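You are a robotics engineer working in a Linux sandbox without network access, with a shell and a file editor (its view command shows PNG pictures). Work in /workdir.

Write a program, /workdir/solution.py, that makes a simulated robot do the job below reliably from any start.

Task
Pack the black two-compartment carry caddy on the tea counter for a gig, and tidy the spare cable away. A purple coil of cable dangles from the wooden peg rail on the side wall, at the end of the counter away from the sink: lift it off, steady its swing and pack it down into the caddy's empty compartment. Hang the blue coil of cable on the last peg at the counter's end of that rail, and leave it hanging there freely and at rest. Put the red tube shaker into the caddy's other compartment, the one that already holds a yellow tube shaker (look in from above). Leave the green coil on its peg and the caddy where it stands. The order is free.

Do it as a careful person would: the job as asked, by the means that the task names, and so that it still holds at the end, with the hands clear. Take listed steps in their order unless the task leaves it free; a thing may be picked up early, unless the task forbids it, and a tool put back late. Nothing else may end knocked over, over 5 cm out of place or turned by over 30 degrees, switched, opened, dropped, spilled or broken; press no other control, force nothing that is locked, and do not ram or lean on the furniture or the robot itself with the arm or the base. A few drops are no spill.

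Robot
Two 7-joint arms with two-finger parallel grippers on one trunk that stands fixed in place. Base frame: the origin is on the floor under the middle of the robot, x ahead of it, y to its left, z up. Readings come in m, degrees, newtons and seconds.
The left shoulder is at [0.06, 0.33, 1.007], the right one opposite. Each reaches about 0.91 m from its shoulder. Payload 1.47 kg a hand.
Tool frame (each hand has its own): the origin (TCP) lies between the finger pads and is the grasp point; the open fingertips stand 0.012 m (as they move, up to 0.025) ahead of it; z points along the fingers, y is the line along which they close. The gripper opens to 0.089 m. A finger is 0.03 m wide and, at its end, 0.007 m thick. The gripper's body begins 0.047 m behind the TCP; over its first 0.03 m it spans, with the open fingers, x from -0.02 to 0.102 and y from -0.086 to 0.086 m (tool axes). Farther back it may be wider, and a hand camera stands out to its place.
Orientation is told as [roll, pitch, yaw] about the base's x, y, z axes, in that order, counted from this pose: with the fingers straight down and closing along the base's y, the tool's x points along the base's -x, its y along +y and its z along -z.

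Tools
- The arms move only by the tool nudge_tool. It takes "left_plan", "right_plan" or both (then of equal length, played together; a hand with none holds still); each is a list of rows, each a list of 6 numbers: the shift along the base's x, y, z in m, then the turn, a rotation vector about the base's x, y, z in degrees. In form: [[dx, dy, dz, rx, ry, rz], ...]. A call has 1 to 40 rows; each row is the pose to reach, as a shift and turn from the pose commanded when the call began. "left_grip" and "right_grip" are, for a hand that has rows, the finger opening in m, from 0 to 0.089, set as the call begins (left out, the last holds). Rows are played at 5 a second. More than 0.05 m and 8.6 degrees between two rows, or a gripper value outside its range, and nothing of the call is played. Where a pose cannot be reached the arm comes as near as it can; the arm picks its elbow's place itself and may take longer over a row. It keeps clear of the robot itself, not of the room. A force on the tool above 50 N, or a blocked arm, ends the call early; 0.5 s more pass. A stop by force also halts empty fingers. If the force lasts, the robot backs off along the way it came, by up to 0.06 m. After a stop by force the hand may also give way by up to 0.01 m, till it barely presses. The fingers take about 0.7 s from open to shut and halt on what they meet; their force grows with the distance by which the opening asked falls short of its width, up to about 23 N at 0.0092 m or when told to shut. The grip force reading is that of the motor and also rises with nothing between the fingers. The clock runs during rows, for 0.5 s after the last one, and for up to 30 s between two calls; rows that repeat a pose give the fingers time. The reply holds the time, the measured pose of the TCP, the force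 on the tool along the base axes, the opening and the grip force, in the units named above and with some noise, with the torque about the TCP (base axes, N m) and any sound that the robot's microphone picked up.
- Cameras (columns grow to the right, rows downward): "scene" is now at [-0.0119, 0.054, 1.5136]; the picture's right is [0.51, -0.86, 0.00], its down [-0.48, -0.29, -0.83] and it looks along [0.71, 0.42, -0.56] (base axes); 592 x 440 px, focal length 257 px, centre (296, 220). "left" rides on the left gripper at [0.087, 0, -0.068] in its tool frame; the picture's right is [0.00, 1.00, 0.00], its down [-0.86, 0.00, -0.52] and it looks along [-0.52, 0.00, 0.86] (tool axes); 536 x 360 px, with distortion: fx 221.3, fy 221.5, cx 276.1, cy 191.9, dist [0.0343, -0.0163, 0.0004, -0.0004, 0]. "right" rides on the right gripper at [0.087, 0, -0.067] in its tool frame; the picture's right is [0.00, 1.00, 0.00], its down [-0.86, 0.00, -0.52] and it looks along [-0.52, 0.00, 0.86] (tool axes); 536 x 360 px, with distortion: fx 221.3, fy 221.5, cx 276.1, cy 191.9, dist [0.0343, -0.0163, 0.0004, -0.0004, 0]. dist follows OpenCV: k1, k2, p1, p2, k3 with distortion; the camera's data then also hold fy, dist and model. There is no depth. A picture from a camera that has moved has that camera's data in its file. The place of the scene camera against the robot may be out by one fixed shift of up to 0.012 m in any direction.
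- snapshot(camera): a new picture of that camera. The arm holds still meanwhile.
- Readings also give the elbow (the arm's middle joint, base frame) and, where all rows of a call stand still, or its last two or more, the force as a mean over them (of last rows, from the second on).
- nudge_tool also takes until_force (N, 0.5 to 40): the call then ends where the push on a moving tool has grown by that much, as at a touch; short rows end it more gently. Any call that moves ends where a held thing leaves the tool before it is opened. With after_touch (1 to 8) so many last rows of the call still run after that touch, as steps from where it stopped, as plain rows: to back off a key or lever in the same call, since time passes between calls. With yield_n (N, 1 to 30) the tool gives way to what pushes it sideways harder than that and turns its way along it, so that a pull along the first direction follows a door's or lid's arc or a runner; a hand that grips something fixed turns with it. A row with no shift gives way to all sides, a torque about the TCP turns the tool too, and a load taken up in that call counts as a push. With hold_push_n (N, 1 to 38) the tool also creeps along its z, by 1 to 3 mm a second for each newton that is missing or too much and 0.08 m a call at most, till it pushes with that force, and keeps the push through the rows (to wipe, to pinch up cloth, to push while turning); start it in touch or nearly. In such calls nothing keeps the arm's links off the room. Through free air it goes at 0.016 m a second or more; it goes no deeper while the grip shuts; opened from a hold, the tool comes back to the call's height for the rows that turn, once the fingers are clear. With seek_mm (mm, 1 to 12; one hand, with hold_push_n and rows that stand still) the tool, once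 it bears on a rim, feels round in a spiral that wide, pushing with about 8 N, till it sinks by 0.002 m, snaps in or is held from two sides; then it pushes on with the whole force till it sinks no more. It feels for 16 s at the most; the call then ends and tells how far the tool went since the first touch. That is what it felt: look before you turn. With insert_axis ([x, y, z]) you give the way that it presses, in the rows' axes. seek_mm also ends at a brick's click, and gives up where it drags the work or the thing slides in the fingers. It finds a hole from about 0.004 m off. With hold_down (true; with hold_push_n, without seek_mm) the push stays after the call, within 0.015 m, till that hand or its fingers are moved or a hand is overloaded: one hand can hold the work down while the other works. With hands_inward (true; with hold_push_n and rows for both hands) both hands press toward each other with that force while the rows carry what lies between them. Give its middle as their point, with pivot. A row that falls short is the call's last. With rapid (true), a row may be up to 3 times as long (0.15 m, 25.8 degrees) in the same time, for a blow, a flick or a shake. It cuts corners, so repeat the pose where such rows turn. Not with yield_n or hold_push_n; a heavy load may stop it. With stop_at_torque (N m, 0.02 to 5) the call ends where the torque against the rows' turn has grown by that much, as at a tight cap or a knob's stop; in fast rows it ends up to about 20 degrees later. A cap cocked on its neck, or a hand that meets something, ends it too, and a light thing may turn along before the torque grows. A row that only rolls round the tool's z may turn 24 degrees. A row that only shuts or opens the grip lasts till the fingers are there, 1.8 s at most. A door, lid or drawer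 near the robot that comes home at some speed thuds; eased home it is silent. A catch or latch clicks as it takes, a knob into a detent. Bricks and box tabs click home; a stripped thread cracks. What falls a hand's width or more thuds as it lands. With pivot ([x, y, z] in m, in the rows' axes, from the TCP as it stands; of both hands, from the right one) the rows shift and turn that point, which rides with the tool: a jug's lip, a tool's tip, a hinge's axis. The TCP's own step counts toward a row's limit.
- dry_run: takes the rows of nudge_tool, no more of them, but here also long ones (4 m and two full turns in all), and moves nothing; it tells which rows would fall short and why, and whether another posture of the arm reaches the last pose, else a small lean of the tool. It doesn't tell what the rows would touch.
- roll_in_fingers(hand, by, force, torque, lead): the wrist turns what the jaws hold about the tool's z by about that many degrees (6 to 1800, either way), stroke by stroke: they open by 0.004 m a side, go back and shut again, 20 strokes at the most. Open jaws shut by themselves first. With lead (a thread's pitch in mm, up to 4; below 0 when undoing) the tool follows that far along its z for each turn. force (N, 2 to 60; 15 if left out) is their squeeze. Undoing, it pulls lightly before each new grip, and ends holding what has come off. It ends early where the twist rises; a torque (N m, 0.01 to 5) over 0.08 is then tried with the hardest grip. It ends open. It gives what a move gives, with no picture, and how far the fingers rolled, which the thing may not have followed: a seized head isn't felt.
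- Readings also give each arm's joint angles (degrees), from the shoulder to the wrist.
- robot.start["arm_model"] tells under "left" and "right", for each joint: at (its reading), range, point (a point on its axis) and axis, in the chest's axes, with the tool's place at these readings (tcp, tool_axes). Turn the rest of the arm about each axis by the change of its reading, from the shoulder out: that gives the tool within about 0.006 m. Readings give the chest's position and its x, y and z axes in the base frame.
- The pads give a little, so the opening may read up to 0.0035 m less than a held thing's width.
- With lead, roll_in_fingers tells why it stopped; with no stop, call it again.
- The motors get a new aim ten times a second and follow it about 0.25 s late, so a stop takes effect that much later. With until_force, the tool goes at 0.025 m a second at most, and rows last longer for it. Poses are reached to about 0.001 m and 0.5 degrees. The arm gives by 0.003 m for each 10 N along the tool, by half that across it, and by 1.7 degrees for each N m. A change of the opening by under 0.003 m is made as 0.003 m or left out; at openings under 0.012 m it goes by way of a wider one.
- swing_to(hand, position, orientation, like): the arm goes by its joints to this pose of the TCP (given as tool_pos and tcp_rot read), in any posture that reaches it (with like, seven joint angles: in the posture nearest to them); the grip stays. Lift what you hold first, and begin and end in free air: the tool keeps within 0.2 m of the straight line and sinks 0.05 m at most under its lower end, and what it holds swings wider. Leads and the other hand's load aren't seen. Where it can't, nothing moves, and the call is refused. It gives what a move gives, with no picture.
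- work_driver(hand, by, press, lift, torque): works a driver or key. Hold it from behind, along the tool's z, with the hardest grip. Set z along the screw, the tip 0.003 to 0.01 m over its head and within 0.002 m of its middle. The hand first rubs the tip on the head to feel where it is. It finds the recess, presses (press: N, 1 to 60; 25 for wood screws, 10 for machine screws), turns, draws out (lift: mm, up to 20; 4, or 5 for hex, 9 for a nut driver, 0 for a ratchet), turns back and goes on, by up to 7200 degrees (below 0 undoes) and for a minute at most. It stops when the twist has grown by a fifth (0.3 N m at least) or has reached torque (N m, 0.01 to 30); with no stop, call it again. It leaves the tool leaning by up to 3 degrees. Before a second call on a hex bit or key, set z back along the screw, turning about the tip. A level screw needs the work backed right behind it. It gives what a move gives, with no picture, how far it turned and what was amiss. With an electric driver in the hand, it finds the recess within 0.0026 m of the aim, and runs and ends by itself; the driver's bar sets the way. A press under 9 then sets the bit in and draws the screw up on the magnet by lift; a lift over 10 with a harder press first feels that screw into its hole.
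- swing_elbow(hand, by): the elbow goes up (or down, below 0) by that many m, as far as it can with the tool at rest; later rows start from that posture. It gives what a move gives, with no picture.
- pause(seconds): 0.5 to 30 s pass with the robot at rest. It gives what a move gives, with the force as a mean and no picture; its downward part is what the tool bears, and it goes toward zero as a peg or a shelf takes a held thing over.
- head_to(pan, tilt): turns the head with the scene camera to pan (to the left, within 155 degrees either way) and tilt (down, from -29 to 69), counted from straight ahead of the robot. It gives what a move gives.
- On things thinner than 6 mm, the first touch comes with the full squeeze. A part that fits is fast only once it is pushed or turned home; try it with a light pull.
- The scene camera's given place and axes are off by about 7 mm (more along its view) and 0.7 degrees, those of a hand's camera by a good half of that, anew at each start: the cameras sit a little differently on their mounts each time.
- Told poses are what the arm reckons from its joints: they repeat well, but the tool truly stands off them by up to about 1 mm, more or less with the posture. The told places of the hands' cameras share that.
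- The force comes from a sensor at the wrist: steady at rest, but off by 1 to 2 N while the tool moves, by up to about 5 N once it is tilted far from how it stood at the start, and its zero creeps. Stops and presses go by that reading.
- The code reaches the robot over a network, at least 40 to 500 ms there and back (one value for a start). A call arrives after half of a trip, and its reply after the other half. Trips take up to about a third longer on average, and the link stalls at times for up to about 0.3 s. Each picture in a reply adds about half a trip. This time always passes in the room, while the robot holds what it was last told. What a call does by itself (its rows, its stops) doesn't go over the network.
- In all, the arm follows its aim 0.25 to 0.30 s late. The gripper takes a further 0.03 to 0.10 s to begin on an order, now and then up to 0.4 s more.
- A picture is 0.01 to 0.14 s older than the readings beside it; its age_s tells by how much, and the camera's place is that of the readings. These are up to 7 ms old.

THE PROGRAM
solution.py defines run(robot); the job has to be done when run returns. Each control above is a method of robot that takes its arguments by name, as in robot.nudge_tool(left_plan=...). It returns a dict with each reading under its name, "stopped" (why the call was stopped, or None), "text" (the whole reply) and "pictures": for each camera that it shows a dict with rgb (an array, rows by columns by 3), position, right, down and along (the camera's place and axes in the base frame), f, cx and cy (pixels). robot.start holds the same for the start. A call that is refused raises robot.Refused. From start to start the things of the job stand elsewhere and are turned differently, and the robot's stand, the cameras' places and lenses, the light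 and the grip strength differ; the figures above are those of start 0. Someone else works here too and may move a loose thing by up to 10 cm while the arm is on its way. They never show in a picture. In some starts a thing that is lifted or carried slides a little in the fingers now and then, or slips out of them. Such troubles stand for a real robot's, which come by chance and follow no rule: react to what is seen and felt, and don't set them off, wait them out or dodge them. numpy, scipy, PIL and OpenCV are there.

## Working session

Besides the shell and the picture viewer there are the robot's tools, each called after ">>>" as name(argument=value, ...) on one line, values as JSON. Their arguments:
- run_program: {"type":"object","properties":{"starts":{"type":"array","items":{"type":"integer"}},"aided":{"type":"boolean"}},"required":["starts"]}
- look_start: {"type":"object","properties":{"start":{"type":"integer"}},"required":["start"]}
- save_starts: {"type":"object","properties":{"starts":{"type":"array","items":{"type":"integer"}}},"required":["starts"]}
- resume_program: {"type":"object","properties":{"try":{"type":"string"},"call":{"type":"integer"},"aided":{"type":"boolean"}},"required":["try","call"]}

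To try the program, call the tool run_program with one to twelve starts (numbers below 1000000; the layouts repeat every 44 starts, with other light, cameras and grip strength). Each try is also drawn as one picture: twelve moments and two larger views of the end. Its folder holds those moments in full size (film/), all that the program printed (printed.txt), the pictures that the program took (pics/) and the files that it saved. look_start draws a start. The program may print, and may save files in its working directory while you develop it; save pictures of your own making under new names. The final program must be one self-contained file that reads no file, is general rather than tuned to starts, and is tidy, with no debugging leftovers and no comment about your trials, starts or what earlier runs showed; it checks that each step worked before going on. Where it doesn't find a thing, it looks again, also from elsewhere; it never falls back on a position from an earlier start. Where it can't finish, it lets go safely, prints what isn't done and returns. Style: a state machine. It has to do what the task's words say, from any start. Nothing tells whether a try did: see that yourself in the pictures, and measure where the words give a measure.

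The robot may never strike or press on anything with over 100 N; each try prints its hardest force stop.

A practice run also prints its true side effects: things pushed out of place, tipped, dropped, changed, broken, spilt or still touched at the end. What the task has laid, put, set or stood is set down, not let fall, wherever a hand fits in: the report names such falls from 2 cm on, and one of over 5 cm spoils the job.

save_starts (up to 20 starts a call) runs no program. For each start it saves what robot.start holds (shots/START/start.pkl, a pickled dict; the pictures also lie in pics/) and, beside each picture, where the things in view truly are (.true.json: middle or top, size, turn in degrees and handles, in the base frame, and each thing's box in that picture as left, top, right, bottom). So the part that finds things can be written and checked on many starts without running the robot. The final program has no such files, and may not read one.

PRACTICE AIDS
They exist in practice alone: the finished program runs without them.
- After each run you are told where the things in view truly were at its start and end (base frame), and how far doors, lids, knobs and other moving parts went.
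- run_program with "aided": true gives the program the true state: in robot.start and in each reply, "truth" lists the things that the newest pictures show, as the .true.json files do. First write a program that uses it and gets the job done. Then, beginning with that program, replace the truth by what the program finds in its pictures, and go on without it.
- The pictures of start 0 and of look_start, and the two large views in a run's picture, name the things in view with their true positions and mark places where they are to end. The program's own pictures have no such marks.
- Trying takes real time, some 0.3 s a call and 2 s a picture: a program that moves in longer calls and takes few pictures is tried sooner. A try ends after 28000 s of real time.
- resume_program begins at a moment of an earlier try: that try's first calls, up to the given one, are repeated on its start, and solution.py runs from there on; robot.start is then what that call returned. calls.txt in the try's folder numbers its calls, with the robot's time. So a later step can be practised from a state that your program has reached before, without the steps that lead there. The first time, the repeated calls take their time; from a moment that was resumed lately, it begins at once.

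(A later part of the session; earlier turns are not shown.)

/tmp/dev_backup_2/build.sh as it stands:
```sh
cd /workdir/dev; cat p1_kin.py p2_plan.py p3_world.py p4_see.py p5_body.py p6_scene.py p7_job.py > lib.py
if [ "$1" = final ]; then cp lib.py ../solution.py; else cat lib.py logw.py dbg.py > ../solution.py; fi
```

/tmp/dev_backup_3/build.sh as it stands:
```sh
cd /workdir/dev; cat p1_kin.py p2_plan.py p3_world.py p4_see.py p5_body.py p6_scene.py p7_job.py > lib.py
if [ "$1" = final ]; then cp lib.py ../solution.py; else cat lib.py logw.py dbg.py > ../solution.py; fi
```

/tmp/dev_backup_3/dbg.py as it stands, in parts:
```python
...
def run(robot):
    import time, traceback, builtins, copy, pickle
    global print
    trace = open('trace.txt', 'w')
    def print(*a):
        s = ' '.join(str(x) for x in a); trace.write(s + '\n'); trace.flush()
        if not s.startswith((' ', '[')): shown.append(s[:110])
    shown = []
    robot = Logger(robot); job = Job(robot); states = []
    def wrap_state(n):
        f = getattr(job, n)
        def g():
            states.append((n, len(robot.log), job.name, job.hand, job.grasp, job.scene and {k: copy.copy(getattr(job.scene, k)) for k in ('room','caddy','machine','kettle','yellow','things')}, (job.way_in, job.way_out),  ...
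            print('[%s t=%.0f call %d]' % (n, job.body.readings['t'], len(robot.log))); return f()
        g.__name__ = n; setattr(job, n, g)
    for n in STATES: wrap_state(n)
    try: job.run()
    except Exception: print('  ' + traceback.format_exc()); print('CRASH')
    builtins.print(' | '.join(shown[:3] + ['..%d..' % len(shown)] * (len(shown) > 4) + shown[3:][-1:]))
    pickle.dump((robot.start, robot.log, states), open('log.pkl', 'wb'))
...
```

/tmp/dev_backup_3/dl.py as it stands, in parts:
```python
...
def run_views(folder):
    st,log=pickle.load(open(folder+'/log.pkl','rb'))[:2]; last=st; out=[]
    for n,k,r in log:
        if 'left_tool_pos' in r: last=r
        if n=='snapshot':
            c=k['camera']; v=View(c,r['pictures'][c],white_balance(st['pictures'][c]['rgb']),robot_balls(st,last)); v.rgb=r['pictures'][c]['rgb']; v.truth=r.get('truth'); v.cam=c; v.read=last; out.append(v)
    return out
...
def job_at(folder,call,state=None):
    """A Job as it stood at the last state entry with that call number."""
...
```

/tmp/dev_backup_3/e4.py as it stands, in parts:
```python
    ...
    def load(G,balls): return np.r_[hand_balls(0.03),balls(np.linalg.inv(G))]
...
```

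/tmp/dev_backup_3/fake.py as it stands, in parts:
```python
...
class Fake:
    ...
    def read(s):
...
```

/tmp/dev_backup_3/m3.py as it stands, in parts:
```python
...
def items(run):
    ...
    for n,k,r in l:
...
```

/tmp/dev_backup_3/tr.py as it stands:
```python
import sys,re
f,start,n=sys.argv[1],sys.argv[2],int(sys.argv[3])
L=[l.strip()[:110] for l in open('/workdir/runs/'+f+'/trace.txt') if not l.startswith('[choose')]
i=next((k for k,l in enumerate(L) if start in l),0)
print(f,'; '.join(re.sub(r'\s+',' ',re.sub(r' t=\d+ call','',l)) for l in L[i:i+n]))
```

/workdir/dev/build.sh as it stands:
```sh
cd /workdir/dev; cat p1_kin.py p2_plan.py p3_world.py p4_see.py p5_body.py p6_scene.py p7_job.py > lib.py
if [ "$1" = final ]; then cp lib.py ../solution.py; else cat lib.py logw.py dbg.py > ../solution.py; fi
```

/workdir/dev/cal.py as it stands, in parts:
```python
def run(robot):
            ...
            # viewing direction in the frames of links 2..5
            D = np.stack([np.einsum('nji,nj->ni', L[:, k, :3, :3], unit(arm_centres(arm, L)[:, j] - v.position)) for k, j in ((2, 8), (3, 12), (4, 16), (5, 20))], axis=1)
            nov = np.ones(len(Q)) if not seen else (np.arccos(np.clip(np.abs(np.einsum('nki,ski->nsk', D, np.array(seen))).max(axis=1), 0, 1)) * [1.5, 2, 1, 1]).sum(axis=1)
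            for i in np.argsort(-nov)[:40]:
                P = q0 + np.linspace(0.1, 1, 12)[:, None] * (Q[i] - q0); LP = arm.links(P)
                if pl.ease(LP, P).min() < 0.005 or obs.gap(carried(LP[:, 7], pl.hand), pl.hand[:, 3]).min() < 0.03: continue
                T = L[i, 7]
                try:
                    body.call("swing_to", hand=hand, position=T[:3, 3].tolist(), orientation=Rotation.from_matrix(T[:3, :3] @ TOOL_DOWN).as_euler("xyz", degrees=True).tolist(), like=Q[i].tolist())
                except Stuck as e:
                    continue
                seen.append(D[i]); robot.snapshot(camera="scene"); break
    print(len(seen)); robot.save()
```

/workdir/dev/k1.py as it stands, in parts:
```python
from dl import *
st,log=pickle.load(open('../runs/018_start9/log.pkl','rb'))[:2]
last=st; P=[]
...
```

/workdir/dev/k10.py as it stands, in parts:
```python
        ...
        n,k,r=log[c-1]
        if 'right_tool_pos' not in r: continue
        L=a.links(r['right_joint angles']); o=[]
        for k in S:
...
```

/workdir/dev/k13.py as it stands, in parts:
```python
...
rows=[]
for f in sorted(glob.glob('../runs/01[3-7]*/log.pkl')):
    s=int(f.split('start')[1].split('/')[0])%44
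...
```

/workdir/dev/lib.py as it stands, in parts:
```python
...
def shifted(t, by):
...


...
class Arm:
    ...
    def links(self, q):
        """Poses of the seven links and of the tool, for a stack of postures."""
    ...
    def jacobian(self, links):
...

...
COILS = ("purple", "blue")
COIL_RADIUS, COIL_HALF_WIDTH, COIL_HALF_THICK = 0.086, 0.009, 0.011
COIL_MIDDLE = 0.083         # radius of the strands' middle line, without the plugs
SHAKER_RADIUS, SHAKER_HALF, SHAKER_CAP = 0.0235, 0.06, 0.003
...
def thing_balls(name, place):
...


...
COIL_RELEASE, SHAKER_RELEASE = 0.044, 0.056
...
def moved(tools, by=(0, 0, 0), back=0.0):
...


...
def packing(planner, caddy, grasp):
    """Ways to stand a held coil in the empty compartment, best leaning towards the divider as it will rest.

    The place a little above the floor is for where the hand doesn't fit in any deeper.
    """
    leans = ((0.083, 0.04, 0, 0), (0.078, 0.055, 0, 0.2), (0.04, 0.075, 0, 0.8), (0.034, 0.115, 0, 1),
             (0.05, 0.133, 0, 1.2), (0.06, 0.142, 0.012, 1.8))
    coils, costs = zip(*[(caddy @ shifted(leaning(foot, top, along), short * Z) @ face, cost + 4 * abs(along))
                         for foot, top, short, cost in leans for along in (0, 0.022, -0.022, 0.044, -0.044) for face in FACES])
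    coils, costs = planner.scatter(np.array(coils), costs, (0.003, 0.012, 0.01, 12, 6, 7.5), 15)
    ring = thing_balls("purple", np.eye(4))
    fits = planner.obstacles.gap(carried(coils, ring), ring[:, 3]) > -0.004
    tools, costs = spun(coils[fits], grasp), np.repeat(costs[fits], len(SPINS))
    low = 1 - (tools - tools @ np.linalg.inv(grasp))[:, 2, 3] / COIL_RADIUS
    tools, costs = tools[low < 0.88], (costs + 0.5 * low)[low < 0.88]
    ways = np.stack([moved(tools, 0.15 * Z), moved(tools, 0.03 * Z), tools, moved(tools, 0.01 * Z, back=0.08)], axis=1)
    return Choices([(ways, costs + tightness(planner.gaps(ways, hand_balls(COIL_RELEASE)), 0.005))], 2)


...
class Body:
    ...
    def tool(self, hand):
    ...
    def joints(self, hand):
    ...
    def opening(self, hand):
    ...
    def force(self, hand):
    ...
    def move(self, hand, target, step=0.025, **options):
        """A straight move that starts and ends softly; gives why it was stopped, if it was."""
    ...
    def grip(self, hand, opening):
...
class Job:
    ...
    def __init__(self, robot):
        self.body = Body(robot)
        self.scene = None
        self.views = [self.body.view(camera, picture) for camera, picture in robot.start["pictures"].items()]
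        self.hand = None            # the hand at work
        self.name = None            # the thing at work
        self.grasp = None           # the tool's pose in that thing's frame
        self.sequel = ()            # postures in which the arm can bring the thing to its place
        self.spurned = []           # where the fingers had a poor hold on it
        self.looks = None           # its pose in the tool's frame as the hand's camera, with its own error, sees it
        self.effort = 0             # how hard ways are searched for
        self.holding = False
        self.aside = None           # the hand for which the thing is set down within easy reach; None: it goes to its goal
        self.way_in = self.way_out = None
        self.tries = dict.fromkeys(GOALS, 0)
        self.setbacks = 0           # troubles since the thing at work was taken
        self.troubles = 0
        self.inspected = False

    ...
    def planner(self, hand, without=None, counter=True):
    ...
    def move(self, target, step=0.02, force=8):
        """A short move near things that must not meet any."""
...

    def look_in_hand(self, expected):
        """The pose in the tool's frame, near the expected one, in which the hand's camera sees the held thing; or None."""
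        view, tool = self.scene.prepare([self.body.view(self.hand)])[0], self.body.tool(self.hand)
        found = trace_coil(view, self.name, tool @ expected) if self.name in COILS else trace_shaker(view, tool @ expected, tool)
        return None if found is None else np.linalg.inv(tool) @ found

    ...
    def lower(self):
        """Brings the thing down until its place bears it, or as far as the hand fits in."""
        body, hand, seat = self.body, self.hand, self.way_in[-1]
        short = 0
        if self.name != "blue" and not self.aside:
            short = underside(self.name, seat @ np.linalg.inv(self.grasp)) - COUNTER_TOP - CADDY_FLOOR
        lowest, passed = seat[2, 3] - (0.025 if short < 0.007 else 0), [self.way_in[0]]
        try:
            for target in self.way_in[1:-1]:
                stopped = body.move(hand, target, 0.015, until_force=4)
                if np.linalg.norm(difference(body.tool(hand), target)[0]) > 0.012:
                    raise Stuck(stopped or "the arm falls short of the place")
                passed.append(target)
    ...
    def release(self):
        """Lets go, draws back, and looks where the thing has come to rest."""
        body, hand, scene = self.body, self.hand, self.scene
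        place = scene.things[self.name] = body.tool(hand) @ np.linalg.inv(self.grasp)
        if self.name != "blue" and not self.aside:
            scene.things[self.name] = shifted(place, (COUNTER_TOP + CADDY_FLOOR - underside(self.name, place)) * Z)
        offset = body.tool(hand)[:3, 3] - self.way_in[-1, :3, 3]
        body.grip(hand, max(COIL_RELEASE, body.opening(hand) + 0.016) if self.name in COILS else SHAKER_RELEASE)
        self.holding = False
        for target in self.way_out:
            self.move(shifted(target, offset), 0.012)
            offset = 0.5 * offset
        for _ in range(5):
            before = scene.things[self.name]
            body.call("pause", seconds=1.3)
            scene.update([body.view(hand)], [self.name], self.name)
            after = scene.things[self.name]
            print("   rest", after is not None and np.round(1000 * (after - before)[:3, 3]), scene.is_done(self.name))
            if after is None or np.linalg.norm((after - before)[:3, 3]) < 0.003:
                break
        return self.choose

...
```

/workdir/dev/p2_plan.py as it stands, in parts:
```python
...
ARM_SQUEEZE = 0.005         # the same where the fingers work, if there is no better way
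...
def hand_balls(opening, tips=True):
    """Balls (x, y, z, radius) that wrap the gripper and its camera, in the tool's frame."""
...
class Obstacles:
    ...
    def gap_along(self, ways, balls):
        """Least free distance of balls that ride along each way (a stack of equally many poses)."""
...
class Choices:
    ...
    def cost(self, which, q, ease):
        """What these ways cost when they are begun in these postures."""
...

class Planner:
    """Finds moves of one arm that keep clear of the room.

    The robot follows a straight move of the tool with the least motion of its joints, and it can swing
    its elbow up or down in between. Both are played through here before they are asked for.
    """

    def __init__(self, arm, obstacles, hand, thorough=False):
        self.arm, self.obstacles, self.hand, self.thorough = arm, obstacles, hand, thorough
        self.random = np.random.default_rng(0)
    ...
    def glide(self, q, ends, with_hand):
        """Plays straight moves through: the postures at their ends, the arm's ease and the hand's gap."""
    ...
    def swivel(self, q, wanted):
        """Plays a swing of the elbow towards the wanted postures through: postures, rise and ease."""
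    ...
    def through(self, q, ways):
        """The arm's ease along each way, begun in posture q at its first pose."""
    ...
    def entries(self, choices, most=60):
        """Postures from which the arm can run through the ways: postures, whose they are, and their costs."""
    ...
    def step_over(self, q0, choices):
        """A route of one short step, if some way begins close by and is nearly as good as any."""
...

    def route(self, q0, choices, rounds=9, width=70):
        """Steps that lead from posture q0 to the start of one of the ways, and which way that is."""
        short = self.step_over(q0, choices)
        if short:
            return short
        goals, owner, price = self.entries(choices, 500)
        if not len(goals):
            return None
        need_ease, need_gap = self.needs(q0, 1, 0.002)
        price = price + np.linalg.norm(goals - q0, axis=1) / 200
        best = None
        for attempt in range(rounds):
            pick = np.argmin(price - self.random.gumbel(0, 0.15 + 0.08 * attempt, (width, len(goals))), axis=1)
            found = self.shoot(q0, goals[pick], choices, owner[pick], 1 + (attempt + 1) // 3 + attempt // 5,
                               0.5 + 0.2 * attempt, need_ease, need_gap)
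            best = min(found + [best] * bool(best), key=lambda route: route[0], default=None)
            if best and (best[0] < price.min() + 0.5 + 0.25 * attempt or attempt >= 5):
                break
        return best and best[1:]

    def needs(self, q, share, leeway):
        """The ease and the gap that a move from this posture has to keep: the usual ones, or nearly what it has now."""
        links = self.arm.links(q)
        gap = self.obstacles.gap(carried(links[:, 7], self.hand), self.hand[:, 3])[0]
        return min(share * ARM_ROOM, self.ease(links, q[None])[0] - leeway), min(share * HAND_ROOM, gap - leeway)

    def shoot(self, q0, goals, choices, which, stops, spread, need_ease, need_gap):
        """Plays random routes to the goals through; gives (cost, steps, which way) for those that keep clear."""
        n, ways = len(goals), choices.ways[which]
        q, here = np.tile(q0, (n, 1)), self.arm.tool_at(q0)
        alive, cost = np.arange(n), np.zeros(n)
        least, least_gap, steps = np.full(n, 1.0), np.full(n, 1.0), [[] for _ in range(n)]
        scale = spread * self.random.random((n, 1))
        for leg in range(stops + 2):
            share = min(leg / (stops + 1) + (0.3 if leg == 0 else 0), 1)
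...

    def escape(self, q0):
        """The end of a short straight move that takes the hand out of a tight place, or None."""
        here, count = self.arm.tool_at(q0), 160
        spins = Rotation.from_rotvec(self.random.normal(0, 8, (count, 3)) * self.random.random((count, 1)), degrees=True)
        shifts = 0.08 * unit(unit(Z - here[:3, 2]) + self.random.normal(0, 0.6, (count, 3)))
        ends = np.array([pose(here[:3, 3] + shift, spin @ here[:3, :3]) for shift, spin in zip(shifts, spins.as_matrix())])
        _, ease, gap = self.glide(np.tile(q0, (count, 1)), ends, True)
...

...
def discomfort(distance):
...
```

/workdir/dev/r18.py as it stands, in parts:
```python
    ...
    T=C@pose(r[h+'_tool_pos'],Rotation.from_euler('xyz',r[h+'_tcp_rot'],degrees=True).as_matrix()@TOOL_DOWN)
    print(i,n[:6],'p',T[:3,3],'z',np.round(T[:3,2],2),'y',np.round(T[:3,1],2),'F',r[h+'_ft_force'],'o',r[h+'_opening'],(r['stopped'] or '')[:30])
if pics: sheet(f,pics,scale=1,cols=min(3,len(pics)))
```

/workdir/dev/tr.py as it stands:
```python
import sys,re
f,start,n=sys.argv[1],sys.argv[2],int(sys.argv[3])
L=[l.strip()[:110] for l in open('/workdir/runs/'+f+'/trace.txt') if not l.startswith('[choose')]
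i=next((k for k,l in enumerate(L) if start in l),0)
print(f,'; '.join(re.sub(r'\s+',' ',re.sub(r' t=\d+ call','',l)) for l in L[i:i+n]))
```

View /tmp/m.png

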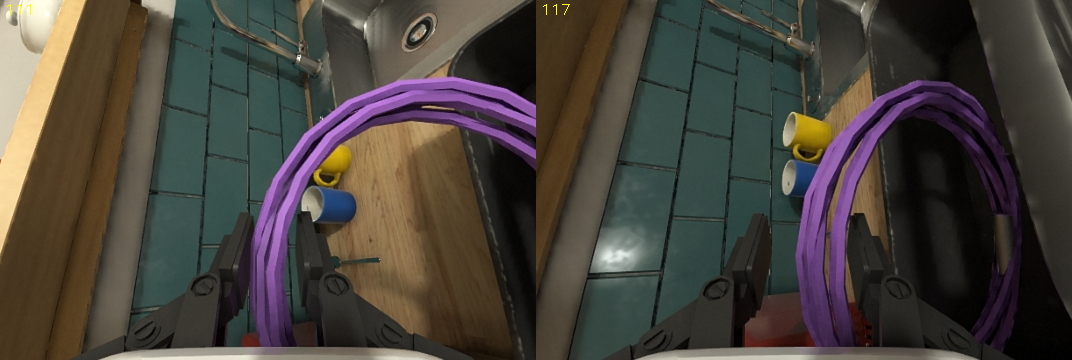

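```bash
cd /workdir/dev && cat > r19.py <<'E'
from dl import *
import glob
out={'purple':[],'blue':[],'red':[]}
for f in sorted(glob.glob('../runs/01[3-7]*/log.pkl')):
    st,log,states=pickle.load(open(f,'rb'))
    for a,b,c in zip(states,states[1:],states[2:]):
        if a[0]=='lower' and b[0]=='release':
            h=a[3]; held=[r for n,k,r in log[:a[1]] if n!='snapshot'][-1]; P=[r for n,k,r in log[b[1]:c[1]] if n=='pause']
            if P: out[a[2]].append((round(P[0][h+'_ft_force'][2]-held[h+'_ft_force'][2],1),round(float(np.linalg.norm(np.subtract(P[0][h+'_ft_force'],held[h+'_ft_force'])[:2])),1),f.split('/')[2]))
for k,v in out.items(): v.sort(); print(k,len(v),v[:4],v[-2:],np.median([x[0] for x in v]))
st,log=pickle.load(open('../runs/018_start9/log.pkl','rb'))[:2]; last=st; rows=[]
for n,k,r in log:
    if n=='swing_to':
        d=np.subtract(r['right_joint angles'],last['right_joint angles']); rows.append((np.abs(d).max(),np.linalg.norm(d),np.linalg.norm(np.subtract(r['right_tool_pos'],last['right_tool_pos'])),r['t']-last['t'],np.abs(np.subtract(r['right_joint angles'],k['like'])).max()))
    if 'right_tool_pos' in r: last=r
rows=np.array(sorted(rows)); print(rows[::5]); print(rows[:,4].max()); print([r['text'][-300:] for n,k,r in log if n=='swing_to'][3])
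E
python r19.py
```

```text
purple 39 [(-0.1, 0.1, '014_start55'), (0.2, 1.3, '017_start93'), (1.7, 0.7, '013_start0'), (1.8, 1.0, '016_start16')] [(2.8, 0.8, '016_start21'), (2.9, 0.2, '014_start50')] 2.4
blue 40 [(1.9, 0.3, '016_start21'), (2.0, 0.3, '016_start4'), (2.0, 0.4, '017_start26'), (2.1, 0.0, '016_start15')] [(3.2, 0.2, '013_start0'), (3.3, 0.7, '014_start50')] 2.3499999999999996
red 50 [(0.1, 0.4, '017_start22'), (0.2, 0.4, '014_start55'), (0.3, 0.4, '016_start18'), (0.4, 0.3, '013_start2')] [(1.3, 0.2, '017_start29'), (1.3, 0.5, '016_start21')] 0.8
[[ 22.2    42.276   0.118   2.3     0.41 ]
 [ 32.6    54.452   0.114   2.5    28.789]
 [ 39.3    53.334   0.342   2.7     4.445]
 [ 44.9    49.027   0.088   2.7     1.214]
 [ 49.1    72.922   0.251   2.9     0.886]
 [ 53.3    77.34    0.301   2.8     1.422]
 [ 55.5    95.498   0.303   3.6     2.494]
 [ 62.6   105.959   0.17    3.5     0.423]
 [ 63.9    96.863   0.173   3.1     1.5  ]
 [ 67.8   104.013   0.388   3.2     1.546]
 [ 74.     93.1     0.218   3.6     6.93 ]
 [ 76.3   115.098   0.203   4.2     4.115]
 [ 79.6   112.209   0.221   3.4     3.187]
 [ 83.1   126.171   0.443   3.5     2.108]
 [ 93.9   115.449   0.356   4.5     1.896]
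 [103.2   117.021   0.201   3.8     1.897]
 [115.    148.951   0.72    4.3     4.214]
 [200.2   325.063   0.429   7.3   192.1  ]]
291.1220299775557
0.08, 0.06]
right_opening: 0.0888
right_grasp_force: 0.1
right_joint angles: [78.8, -26.9, 102.7, 120.3, -127.1, 79.3, -88.6]
right_elbow: [-0.0181, -0.4599, 1.263]
chest position: [0.0001, -0.0002, 1.0069]
chest axes: [[1.0, 0.0, 0.0], [0.0, 1.0, 0.0], [0.0, 0.0, 1.0]]
head pan, tilt: [-74.9, 60.0]
```

```bash
cd /workdir/dev && python tr.py 014_start55 'plan purple' 24; python r17.py 014_start55 'coiled cable' | sed -n 5,16p; python - <<'E'
import pickle
st,log,states=pickle.load(open('../runs/014_start55/log.pkl','rb')); print([s[:3] for s in states][:14])
E
```

```text
014_start55 plan purple left 0.44; [approach 10]; approach [-13. -5. -10.]; approach [0. 0. 1.]; [take 16]; there 0.64 0.53; width 0.0228; [steady 21]; in hand [10. -9. 2.] [-3. 4. -2.]; [carry 23]; in hand [-1. -0. 4.] [ 2. -2. 1.]; [lower 27]; lower True -0.0008 0 [-0.4 0. -0.3]; [release 29]; rest [-15. -13. 16.] True; rest [ 0. 0. -0.] True; [plan 35]; plan blue left 0.0; [approach 35]; approach [ -7. -11. 0.]; approach [-1. -0. 0.]; [take 41]; there 0.38 0.67; width 0.0232
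20 take:purple coiled cable [-0.017  0.032  1.33 ] 0.0 88
21 take:purple coiled cable [-0.014 -0.094  1.356] 0.0 88
23 steady:purple coiled cable [-0.46   0.041  1.297] 0.0 89
25 carry:purple coiled cable [ 0.04  -0.309  1.248] -161.0 76
26 carry:purple coiled cable [ 0.163 -0.519  1.16 ] 93.0 84
28 lower:purple coiled cable [ 0.162 -0.518  1.04 ] 93.0 84
29 lower:purple coiled cable [ 0.163 -0.519  1.009] 93.0 84
30 release:purple coiled cable [ 0.176 -0.508  1.005] 94.0 77
31 release:purple coiled cable [ 0.122 -0.524  1.032] 95.0 86
32 release:purple coiled cable [ 0.122 -0.524  1.032] 94.0 86
34 release:purple coiled cable [ 0.122 -0.525  1.032] 96.0 86
35 release:purple coiled cable [ 0.123 -0.522  1.032] 93.0 86
[('orient', 0, None), ('survey', 0, None), ('choose', 10, None), ('plan', 10, 'purple'), ('approach', 10, 'purple'), ('take', 16, 'purple'), ('steady', 21, 'purple'), ('carry', 23, 'purple'), ('lower', 27, 'purple'), ('release', 29, 'purple'), ('choose', 35, 'purple'), ('plan', 35, 'blue'), ('approach', 35, 'blue'), ('take', 41, 'blue')]
```

```bash
cd /workdir/dev && python r18.py 014_start55 26 40;  python r17.py 014_start55 'coiled cable' | sed -n 17,24p; grep -n "side effects" -r ../runs/014_start55/*.txt | head
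```

```text
26 nudge_ p [-0.056 -0.049  0.31 ] z [ 0.81 -0.35 -0.48] y [-0.11  0.7  -0.7 ] F [-0.5, 0.4, -1.8] o 0.0228 
28 nudge_ p [-0.057 -0.048  0.19 ] z [ 0.8  -0.34 -0.48] y [-0.12  0.71 -0.7 ] F [-0.9, 0.2, -1.9] o 0.0228 
29 nudge_ p [-0.056 -0.048  0.159] z [ 0.8  -0.35 -0.48] y [-0.12  0.71 -0.7 ] F [-0.4, 0.0, -0.3] o 0.0228 stopped in row 10 (left hand):
30 nudge_ p [-0.057 -0.047  0.159] z [ 0.8  -0.35 -0.48] y [-0.11  0.71 -0.7 ] F [-0.9, 0.7, 0.5] o 0.0439 
31 nudge_ p [-0.121 -0.021  0.207] z [ 0.8  -0.35 -0.48] y [-0.12  0.71 -0.7 ] F [-0.8, 0.4, -1.8] o 0.0439 
32 pause p [-0.12  -0.021  0.207] z [ 0.8  -0.35 -0.48] y [-0.12  0.71 -0.7 ] F [-0.6, 0.3, -1.9] o 0.0439 
34 pause p [-0.12  -0.021  0.207] z [ 0.8  -0.35 -0.48] y [-0.12  0.71 -0.7 ] F [-0.5, 0.3, -2.0] o 0.0439 
36 nudge_ p [-0.12  -0.021  0.207] z [ 0.8  -0.35 -0.48] y [-0.12  0.71 -0.7 ] F [-0.8, 0.4, -2.1] o 0.0524 
37 nudge_ p [-0.159  0.126  0.201] z [ 0.32  0.26 -0.91] y [-0.92  0.29 -0.25] F [-0.6, 0.1, 0.0] o 0.052 
38 nudge_ p [-0.103  0.309  0.126] z [-0.01 -0.01 -1.  ] y [-1.   -0.05  0.01] F [-0.9, 0.2, 0.3] o 0.052 
40 nudge_ p [-0.107  0.319  0.121] z [ 0.  0. -1.] y [-0.98  0.22  0.  ] F [-0.5, -0.1, -0.1] o 0.052 
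36 approach:blue coiled cable [ 0.121 -0.52   1.03 ] 94.0 86
37 approach:blue coiled cable [ 0.16  -0.483  0.997] 145.0 62
45 take:blue coiled cable [ 0.21  -0.216  0.922] -177.0 0
46 take:blue coiled cable [ 0.21  -0.216  0.94 ] -178.0 0
47 take:blue coiled cable [ 0.209 -0.218  0.992] -178.0 0
51 carry:blue coiled cable [ 0.183 -0.161  1.125] 164.0 38
52 carry:blue coiled cable [-0.009 -0.091  1.363] -180.0 90
55 lower:blue coiled cable [-0.009  0.03   1.339] -179.0 90
```

View /tmp/m.png

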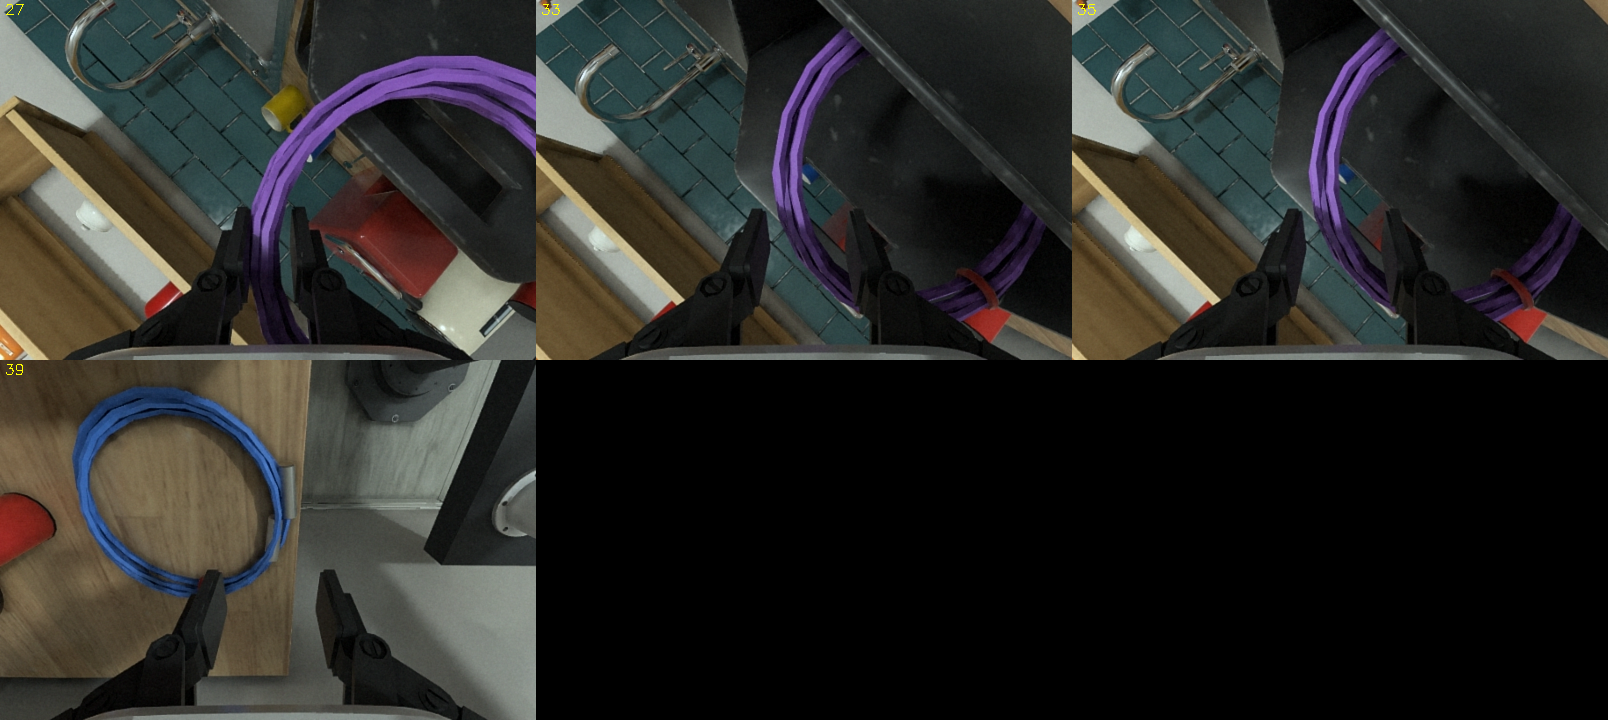

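```bash
cd /workdir/dev && cp lib.py /tmp/oldlib.py && python - <<'E'
s=open('p2_plan.py').read()
a=s.index("    def route(self, q0, choices"); b=s.index("    def needs(self")
s=s[:a]+'''    def route(self, q0, choices, rounds=45, width=60):
        """Steps that lead from posture q0 to the start of one of the ways, and which way that is.

        A tree of routes grows towards the postures in which the ways can be begun, and strays more from round to round.
        """
        short = self.step_over(q0, choices)
        if short:
            return short
        goals, owner, price = self.entries(choices, 500)
        if not len(goals):
            return None
        needs, random = self.needs(q0, 1, 0.002), self.random
        price = price + np.linalg.norm(goals - q0, axis=1) / 200
        tree, best = [Route(q0)], (np.inf, None, None)
        tree += self.swing(tree * 12, q0 + random.normal(0, 40, (12, 7)), needs)
        for attempt in range(rounds):
            pick = np.argmin(price - random.gumbel(0, 0.15 + 0.02 * attempt, (width, len(goals))), axis=1)
            left = np.linalg.norm(np.array([route.q for route in tree]) - goals[pick, None], axis=2) / 100
            promise = left + [0.6 * route.cost + 0.015 * route.uses for route in tree] - random.gumbel(0, 0.1, left.shape)
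            parents = [tree[i] for i in np.argmin(promise, axis=1)]
            last = random.random(width) < (0.5 if attempt else 0.2)
            wanted, ends = self.aims(parents, goals[pick], choices.ways[owner[pick], 0], last, min(0.5 + 0.1 * attempt, 2))
            grown = self.extend(parents, ends, needs)
            alive = [i for i, route in enumerate(grown) if route]
            if not alive:
                continue
            grown = [grown[i] for i in alive]
            grown += self.swing(grown, wanted[alive], needs)
            tree += [route for route in grown if route]
            arrived = [(route, owner[pick[i]]) for route, i in zip(grown, 2 * alive) if route and last[i]]
            if arrived:
                q, which = np.array([route.q for route, _ in arrived]), np.array([way for _, way in arrived])
                ease = self.through(q, choices.ways[which])
                costs = np.where(ease > ARM_SQUEEZE, choices.cost(which, q, ease) + [route.cost for route, _ in arrived], np.inf)
                i = np.argmin(costs)
                best = min(best, (costs[i], arrived[i][0].steps, which[i]), key=lambda found: found[0])
            if best[0] < price.min() + 0.4 + 0.1 * attempt or (best[1] and attempt >= 16):
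                break
        return best[1] and (list(best[1]), best[2])

    def aims(self, routes, goals, starts, last, spread):
        """For each route, a posture and a tool pose to go on to: the goal's if it is the last step, else ones on the way."""
        q, n = np.array([route.q for route in routes]), len(routes)
        share, scale = self.random.uniform(0.2, 0.7, (n, 1)), spread * self.random.random((n, 1))
        wanted = q + (goals - q) * share + scale * self.random.normal(0, 25, q.shape)
        here, ends = self.arm.links(q)[:, 7, :3, 3], self.arm.links(wanted)[:, 7]
        line = here + (starts[:, :3, 3] - here) * share
        ends[:, :3, 3] = (line + self.random.random((n, 1)) ** 2 * (ends[:, :3, 3] - line)
                          + scale * self.random.normal(0.04 * Z, 0.1, line.shape))
        return np.where(last[:, None], goals, wanted), np.where(last[:, None, None], starts, ends)

    def extend(self, routes, ends, needs):
        """The routes with a straight move added; None for those that don't keep clear."""
        q = np.array([route.q for route in routes])
        after, ease, gap = self.glide(q, ends, True)
        lengths = (np.linalg.norm(ends[:, :3, 3] - self.arm.links(q)[:, 7, :3, 3], axis=1)
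                   + np.linalg.norm(after - q, axis=1) / 400 + 0.05)
        for route in routes:
            route.uses += 1
        return [route.then(ends[i], after[i], lengths[i], ease[i], gap[i]) if ease[i] > needs[0] and gap[i] > needs[1] else None
                for i, route in enumerate(routes)]

    def swing(self, routes, wanted, needs):
        """The routes with a swing of the elbow added; None for those where it is of no use or doesn't keep clear."""
        q, rise, ease = self.swivel(np.array([route.q for route in routes]), wanted)
        return [route.then(float(rise[i]), q[i], 0.12, ease[i], 1.0) if rise[i] and ease[i] > needs[0] else None
                for i, route in enumerate(routes)]

'''+s[b:]
s=s.replace("        tree += self.swing(tree * 12, q0 + random.normal(0, 40, (12, 7)), needs)\n","        tree += filter(None, self.swing(tree * 12, q0 + random.normal(0, 40, (12, 7)), needs))\n")
s=s.replace("            tree += [route for route in grown if route]\n","            tree += filter(None, grown)\n")
a=s.index("    def shoot(self"); b=s.index("    def escape(self")
s=s[:a]+s[b:]
s=s.replace('''class Planner:
''','''class Route:
    """Steps (tool poses, and rises of the elbow), the posture at their end, and the least ease and gap on the way."""

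    def __init__(self, q, steps=(), length=0.0, ease=1.0, gap=1.0):
        self.q, self.steps, self.length, self.ease, self.gap, self.uses = q, steps, length, ease, gap, 0
        self.cost = length + 0.7 * discomfort(ease) + 0.5 * discomfort(gap)

    def then(self, step, q, length, ease, gap):
        return Route(q, (*self.steps, step), self.length + length, min(self.ease, ease), min(self.gap, gap))


class Planner:
''')
open('p2_plan.py','w').write(s)

s=open('p3_world.py').read()
s=s.replace("ways = np.stack([moved(tools, 0.15 * Z), moved(tools, 0.03 * Z), tools, moved(tools, 0.01 * Z, back=0.08)], axis=1)",
"ways = np.stack([moved(tools, 0.15 * Z), moved(tools, 0.03 * Z), tools, moved(tools, back=0.04), moved(tools, back=0.085)], axis=1)")
open('p3_world.py','w').write(s)

s=open('p7_job.py').read()
s=s.replace('''        offset = body.tool(hand)[:3, 3] - self.way_in[-1, :3, 3]
        body.grip(hand, max(COIL_RELEASE, body.opening(hand) + 0.016) if self.name in COILS else SHAKER_RELEASE)
        self.holding = False
        for target in self.way_out:
            self.move(shifted(target, offset), 0.012)
            offset = 0.5 * offset
''','''        offset = body.tool(hand)[:3, 3] - self.way_in[-1, :3, 3]
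        way = np.array([body.tool(hand)] + [shifted(target, offset * 0.5 ** i) for i, target in enumerate(self.way_out)])
        least = max(COIL_RELEASE, body.opening(hand) + 0.016) if self.name in COILS else SHAKER_RELEASE
        obstacles = self.obstacles(hand, self.name, False)
        body.grip(hand, max((opening for opening in least + np.arange(0, 0.021, 0.004)
                             if obstacles.gap_along(way[None], hand_balls(opening))[0] > 0.006), default=least))
        self.holding = False
        self.draw_back(list(way[1:]))
''')
s=s.replace('''    def look_in_hand(self, expected):''','''    def draw_back(self, way):
        """Takes the open hand out; a coil whose weight comes along on a finger is stood down again before it goes on."""
        body, hand, snags = self.body, self.hand, 0
        while way:
            height = body.tool(hand)[2, 3]
            self.move(way.pop(0), 0.012)
            print("   out", round(body.force(hand)[2] - self.laden, 1), body.opening(hand))
            if self.name in COILS and body.force(hand)[2] < self.laden + 0.45 * COIL_WEIGHT and snags < 4:
                here, snags = body.tool(hand), snags + 1
                body.move(hand, shifted(here, (min(height - here[2, 3], 0) - 0.008) * Z), 0.005, until_force=5)
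                way = [moved(body.tool(hand)[None], back=back)[0] for back in (0.035, 0.07)]

    def look_in_hand(self, expected):''')
s=s.replace('''        body, hand, seat = self.body, self.hand, self.way_in[-1]
        short = 0
''','''        body, hand, seat = self.body, self.hand, self.way_in[-1]
        short, self.laden = 0, body.force(hand)[2]
''')
s=s.replace('''        self.holding = False
        self.aside = None ''','''        self.holding = False
        self.laden = 0.0            # the upward force on the tool while it bore the thing above its place
        self.aside = None ''')
open('p7_job.py','w').write(s)
s=open('p3_world.py').read()
s=s.replace("COIL_MIDDLE = 0.083 ","COIL_WEIGHT = 2.3\nCOIL_MIDDLE = 0.083 ")
open('p3_world.py','w').write(s)
E
sh build.sh; cat > g1.py <<'E'
# route benchmark on logged problems
import sys,glob
from dl import *
sys.path.insert(0,'/tmp'); import oldlib as O
def problems(f):
    st,log,states=pickle.load(open(f+'/log.pkl','rb')); prev=None
    for s in states:
        if (s[0]=='approach' and prev=='plan') or (s[0]=='carry' and prev=='steady'): yield s[0],s[1]
        prev=s[0]
def evaluate(P,q,choices,r):
    if not r: return None
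    q=q[None]; n=0; L=0; e=1;g=1
    for s in r[0]:
        if isinstance(s,float):
            lo=[P.swivel(q,q+sg*200*np.linalg.svd(P.arm.jacobian(P.arm.links(q)))[2][:,-1]) for sg in (1,-1)]
            return len(r[0])
    return len(r[0])
for name in sys.argv[1:]:
    f='../runs/'+name; seen=set()
    for state,call in problems(f):
        J,log=job_at(f,call,state)
        if (state,J.name,J.aside) in seen and '93' not in name: continue
        seen.add((state,J.name,J.aside))
        J.holding=state=='carry'; job=J.takings if state=='approach' else partial(J.landings,aside=J.aside); wo=J.name if J.holding else None
        for J.effort in range(4):
            ch=job(J.hand,J.grasp)
            if J.planner(J.hand,wo).price(ch,500)<3+3*J.effort: break
        load=thing_balls(J.name,np.linalg.inv(J.grasp)) if J.holding else np.zeros((0,4))
        shape=np.concatenate([hand_balls(J.body.opening(J.hand)),load]); o=[]
        for m in (O,lib):
            P=m.Planner(J.body.arms[J.hand],J.obstacles(J.hand,wo),shape); t=time.process_time(); r=P.route(J.body.joints(J.hand),ch)
            o.append('%s %.1fs'%('FAIL' if not r else '%d steps way %.2f'%(len(r[0]),ch.costs[r[1]]),time.process_time()-t))
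        print(name,state,J.name,call,'e%d'%J.effort,' | '.join(o),flush=True)
E
export OMP_NUM_THREADS=1 OPENBLAS_NUM_THREADS=1; (python g1.py 017_start93 > /tmp/o1 &  python g1.py 017_start25 017_start4 017_start100 > /tmp/o2; wait); cat /tmp/o1 /tmp/o2
```

```text
017_start93 approach purple 12 e0 2 steps way 0.00 1.4s | 2 steps way 0.00 1.7s
017_start93 carry purple 29 e1 FAIL 12.5s | 11 steps way 2.72 9.1s
017_start93 carry purple 34 e1 FAIL 13.6s | 10 steps way 2.72 5.8s
017_start93 carry purple 39 e0 2 steps way 0.36 1.5s | 1 steps way 0.36 1.3s
017_start93 approach purple 49 e0 2 steps way 0.10 6.2s | 1 steps way 0.20 10.3s
017_start93 carry purple 65 e1 FAIL 12.0s | 7 steps way 3.80 10.6s
017_start93 carry purple 70 e1 FAIL 15.2s | 10 steps way 2.75 10.3s
017_start93 carry purple 75 e0 2 steps way 0.36 1.6s | 1 steps way 0.36 1.3s
017_start93 approach purple 85 e0 1 steps way 0.00 0.4s | 1 steps way 0.00 0.4s
017_start93 carry purple 101 e1 FAIL 14.5s | 7 steps way 2.72 7.2s
017_start93 approach blue 117 e0 FAIL 9.8s | 4 steps way 0.00 11.3s
017_start93 approach blue 133 e0 1 steps way 0.00 0.5s | 1 steps way 0.00 0.6s
017_start93 approach blue 188 e0 5 steps way 0.05 3.0s | 3 steps way 0.00 2.8s
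017_start93 carry blue 211 e0 3 steps way 0.50 2.9s | 6 steps way 0.13 7.6s
017_start93 approach red 224 e0 FAIL 7.1s | 6 steps way 1.30 3.9s
017_start93 approach red 230 e0 FAIL 6.5s | 7 steps way 1.65 7.0s
017_start93 approach red 236 e0 FAIL 8.0s | 7 steps way 1.76 13.5s
017_start93 approach red 242 e0 FAIL 7.2s | 6 steps way 1.76 15.9s
017_start93 carry red 263 e0 FAIL 9.4s | 4 steps way 0.17 9.2s
017_start25 approach purple 11 e0 2 steps way 0.10 2.0s | 1 steps way 0.10 1.7s
017_start25 carry purple 26 e0 2 steps way 0.15 3.1s | 1 steps way 0.25 2.4s
017_start25 approach blue 37 e0 9 steps way 0.00 12.1s | 4 steps way 0.00 2.4s
017_start25 carry blue 77 e0 4 steps way 0.00 5.3s | 4 steps way 0.00 15.1s
017_start25 approach red 89 e0 4 steps way 0.00 1.4s | 3 steps way 0.00 1.7s
017_start25 carry red 107 e0 2 steps way 0.00 2.0s | 1 steps way 0.00 1.8s
017_start25 approach red 118 e0 2 steps way 0.00 2.4s | 1 steps way 0.00 1.8s
017_start25 carry red 134 e0 3 steps way 1.69 3.4s | 3 steps way 1.64 3.0s
017_start4 approach purple 10 e0 2 steps way 0.10 2.5s | 1 steps way 0.10 2.2s
017_start4 carry purple 25 e0 2 steps way 0.18 2.9s | 2 steps way 0.15 2.8s
017_start4 approach blue 36 e0 2 steps way 0.00 2.3s | 2 steps way 0.00 2.5s
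017_start4 carry blue 51 e0 3 steps way 0.00 2.6s | 3 steps way 0.00 3.6s
017_start4 approach red 63 e0 4 steps way 0.98 3.0s | 1 steps way 1.47 3.8s
017_start4 carry red 82 e0 2 steps way 0.04 1.9s | 1 steps way 0.04 1.6s
017_start4 approach red 109 e0 2 steps way 0.00 2.5s | 2 steps way 0.00 2.1s
017_start4 carry red 137 e0 2 steps way 0.17 3.3s | 2 steps way 0.14 4.3s
017_start100 approach purple 12 e0 2 steps way 0.33 1.8s | 1 steps way 0.10 1.3s
017_start100 carry purple 28 e0 2 steps way 0.15 2.7s | 1 steps way 0.23 2.1s
017_start100 approach blue 39 e0 2 steps way 0.15 3.0s | 3 steps way 0.00 3.0s
017_start100 carry blue 86 e0 3 steps way 0.48 4.6s | 4 steps way 0.48 10.3s
017_start100 approach red 100 e3 FAIL 0.9s | FAIL 0.9s
017_start100 carry red 121 e0 FAIL 5.9s | 4 steps way 0.13 8.7s
017_start100 approach red 136 e0 2 steps way 0.05 3.2s | 2 steps way 0.05 2.7s
017_start100 carry red 152 e0 2 steps way 1.68 1.7s | 2 steps way 1.68 1.9s
```

```bash
cd /workdir/dev && cat f4.py; python - <<'E'
s=open('dbg.py').read()
s=s.replace("import time, traceback, builtins, copy, pickle","import time, traceback, builtins, copy, pickle, resource, faulthandler")
s=s.replace("    shown = []\n","    shown = []; faulthandler.enable(trace)\n")
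s=s.replace("print('[%s t=%.0f call %d]' % (n, job.body.readings['t'], len(robot.log))); return f()","print('[%s t=%.0f call %d]' % (n, job.body.readings['t'], len(robot.log)) + ' cpu %.0f mem %d' % (time.process_time(), resource.getrusage(0).ru_maxrss / 1024) * (n in ('carry', 'finish', 'choose')))\n            if n == 'carry': pickle.dump((robot.start, robot.log, states), open('log.pkl', 'wb'))\n            return f()")
s=s.replace("    except Exception: print","    except BaseException: print")
s=s.replace("    builtins.print(","    lean = [l for n, k, r in robot.log for l in r.get('text', '').split('\\n') if 'leant' in l]\n    if lean: shown.insert(0, 'LEANT x%d %s' % (len(lean), lean[0]))\n    builtins.print(")
open('dbg.py','w').write(s)
E
sh build.sh
```

```text
from f2 import *
import builtins
# offline plan of the red (or all) on true scenes
def plan(J,name):
    out=[]; lib.print=lambda *a: out.append(' '.join(map(str,a)).strip()[:40]); J.name=name; J.employ=lambda h:setattr(J,'hand',h); t=time.time(); st=J.plan()
    g=J.grasp
    return '%s | %s | %.0fs'%('; '.join(out),'' if st.__name__!='approach' else 'aside %s tilt %.0f d %.3f s %.3f'%(J.aside,np.degrees(np.arccos(abs(g[2,2]))),0.06-g[2,3],np.hypot(*g[:2,3])) ,time.time()-t)
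if __name__=='__main__':
  for s in map(int,sys.argv[2:]):
    J=true_job(s)
    if J is None: print(s,'no caddy'); continue
    for name in sys.argv[1].split(','):
        if name=='blue': J.scene.things['purple']=J.scene.caddy@leaning(0.083,0.02,0)
        if name=='red': packed_scene(J)
        print(s,plan(J,name),flush=True)
```

```bash
cd /workdir; ls; ls dev; wc -l dev/p*.py solution.py; cat dev/build.sh
```

```text
dev
mont.py
pics
reach.py
runs
shots
solution.py
start0
tab.py
body.py
build.sh
c1.py
c2.py
c3.py
c4.py
c5.py
c6.py
c7.py
c8.py
cal.py
dbg.py
dl.py
e1.py
e2.py
e3.py
e4.py
e5.py
f1.py
f2.py
f3.py
f4.py
fake.py
g1.py
k1.py
k10.py
k11.py
k12.py
k13.py
k2.py
k3.py
k4.py
k5.py
k6.py
k7.py
k8.py
k9.py
lay.py
layouts.pkl
lib.py
logw.py
m1.py
m2.py
m3.py
ov.py
p1_kin.py
p2_plan.py
p3_world.py
p4_see.py
p5_body.py
p6_scene.py
p7_job.py
r1.py
r10.py
r11.py
r12.py
r13.py
r14.py
r15.py
r16.py
r17.py
r18.py
r19.py
r2.py
r3.py
r4.py
r5.py
r6.py
r7.py
r8.py
r9.py
s1.py
s2.py
sh.py
t1.py
t2.py
t3.py
tr.py
viz.py
xlib.py
   190 dev/p1_kin.py
   379 dev/p2_plan.py
   273 dev/p3_world.py
   394 dev/p4_see.py
   105 dev/p5_body.py
   176 dev/p6_scene.py
   499 dev/p7_job.py
  2055 solution.py
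  4071 total
cd /workdir/dev; cat p1_kin.py p2_plan.py p3_world.py p4_see.py p5_body.py p6_scene.py p7_job.py > lib.py
if [ "$1" = final ]; then cp lib.py ../solution.py; else cat lib.py logw.py dbg.py > ../solution.py; fi
```

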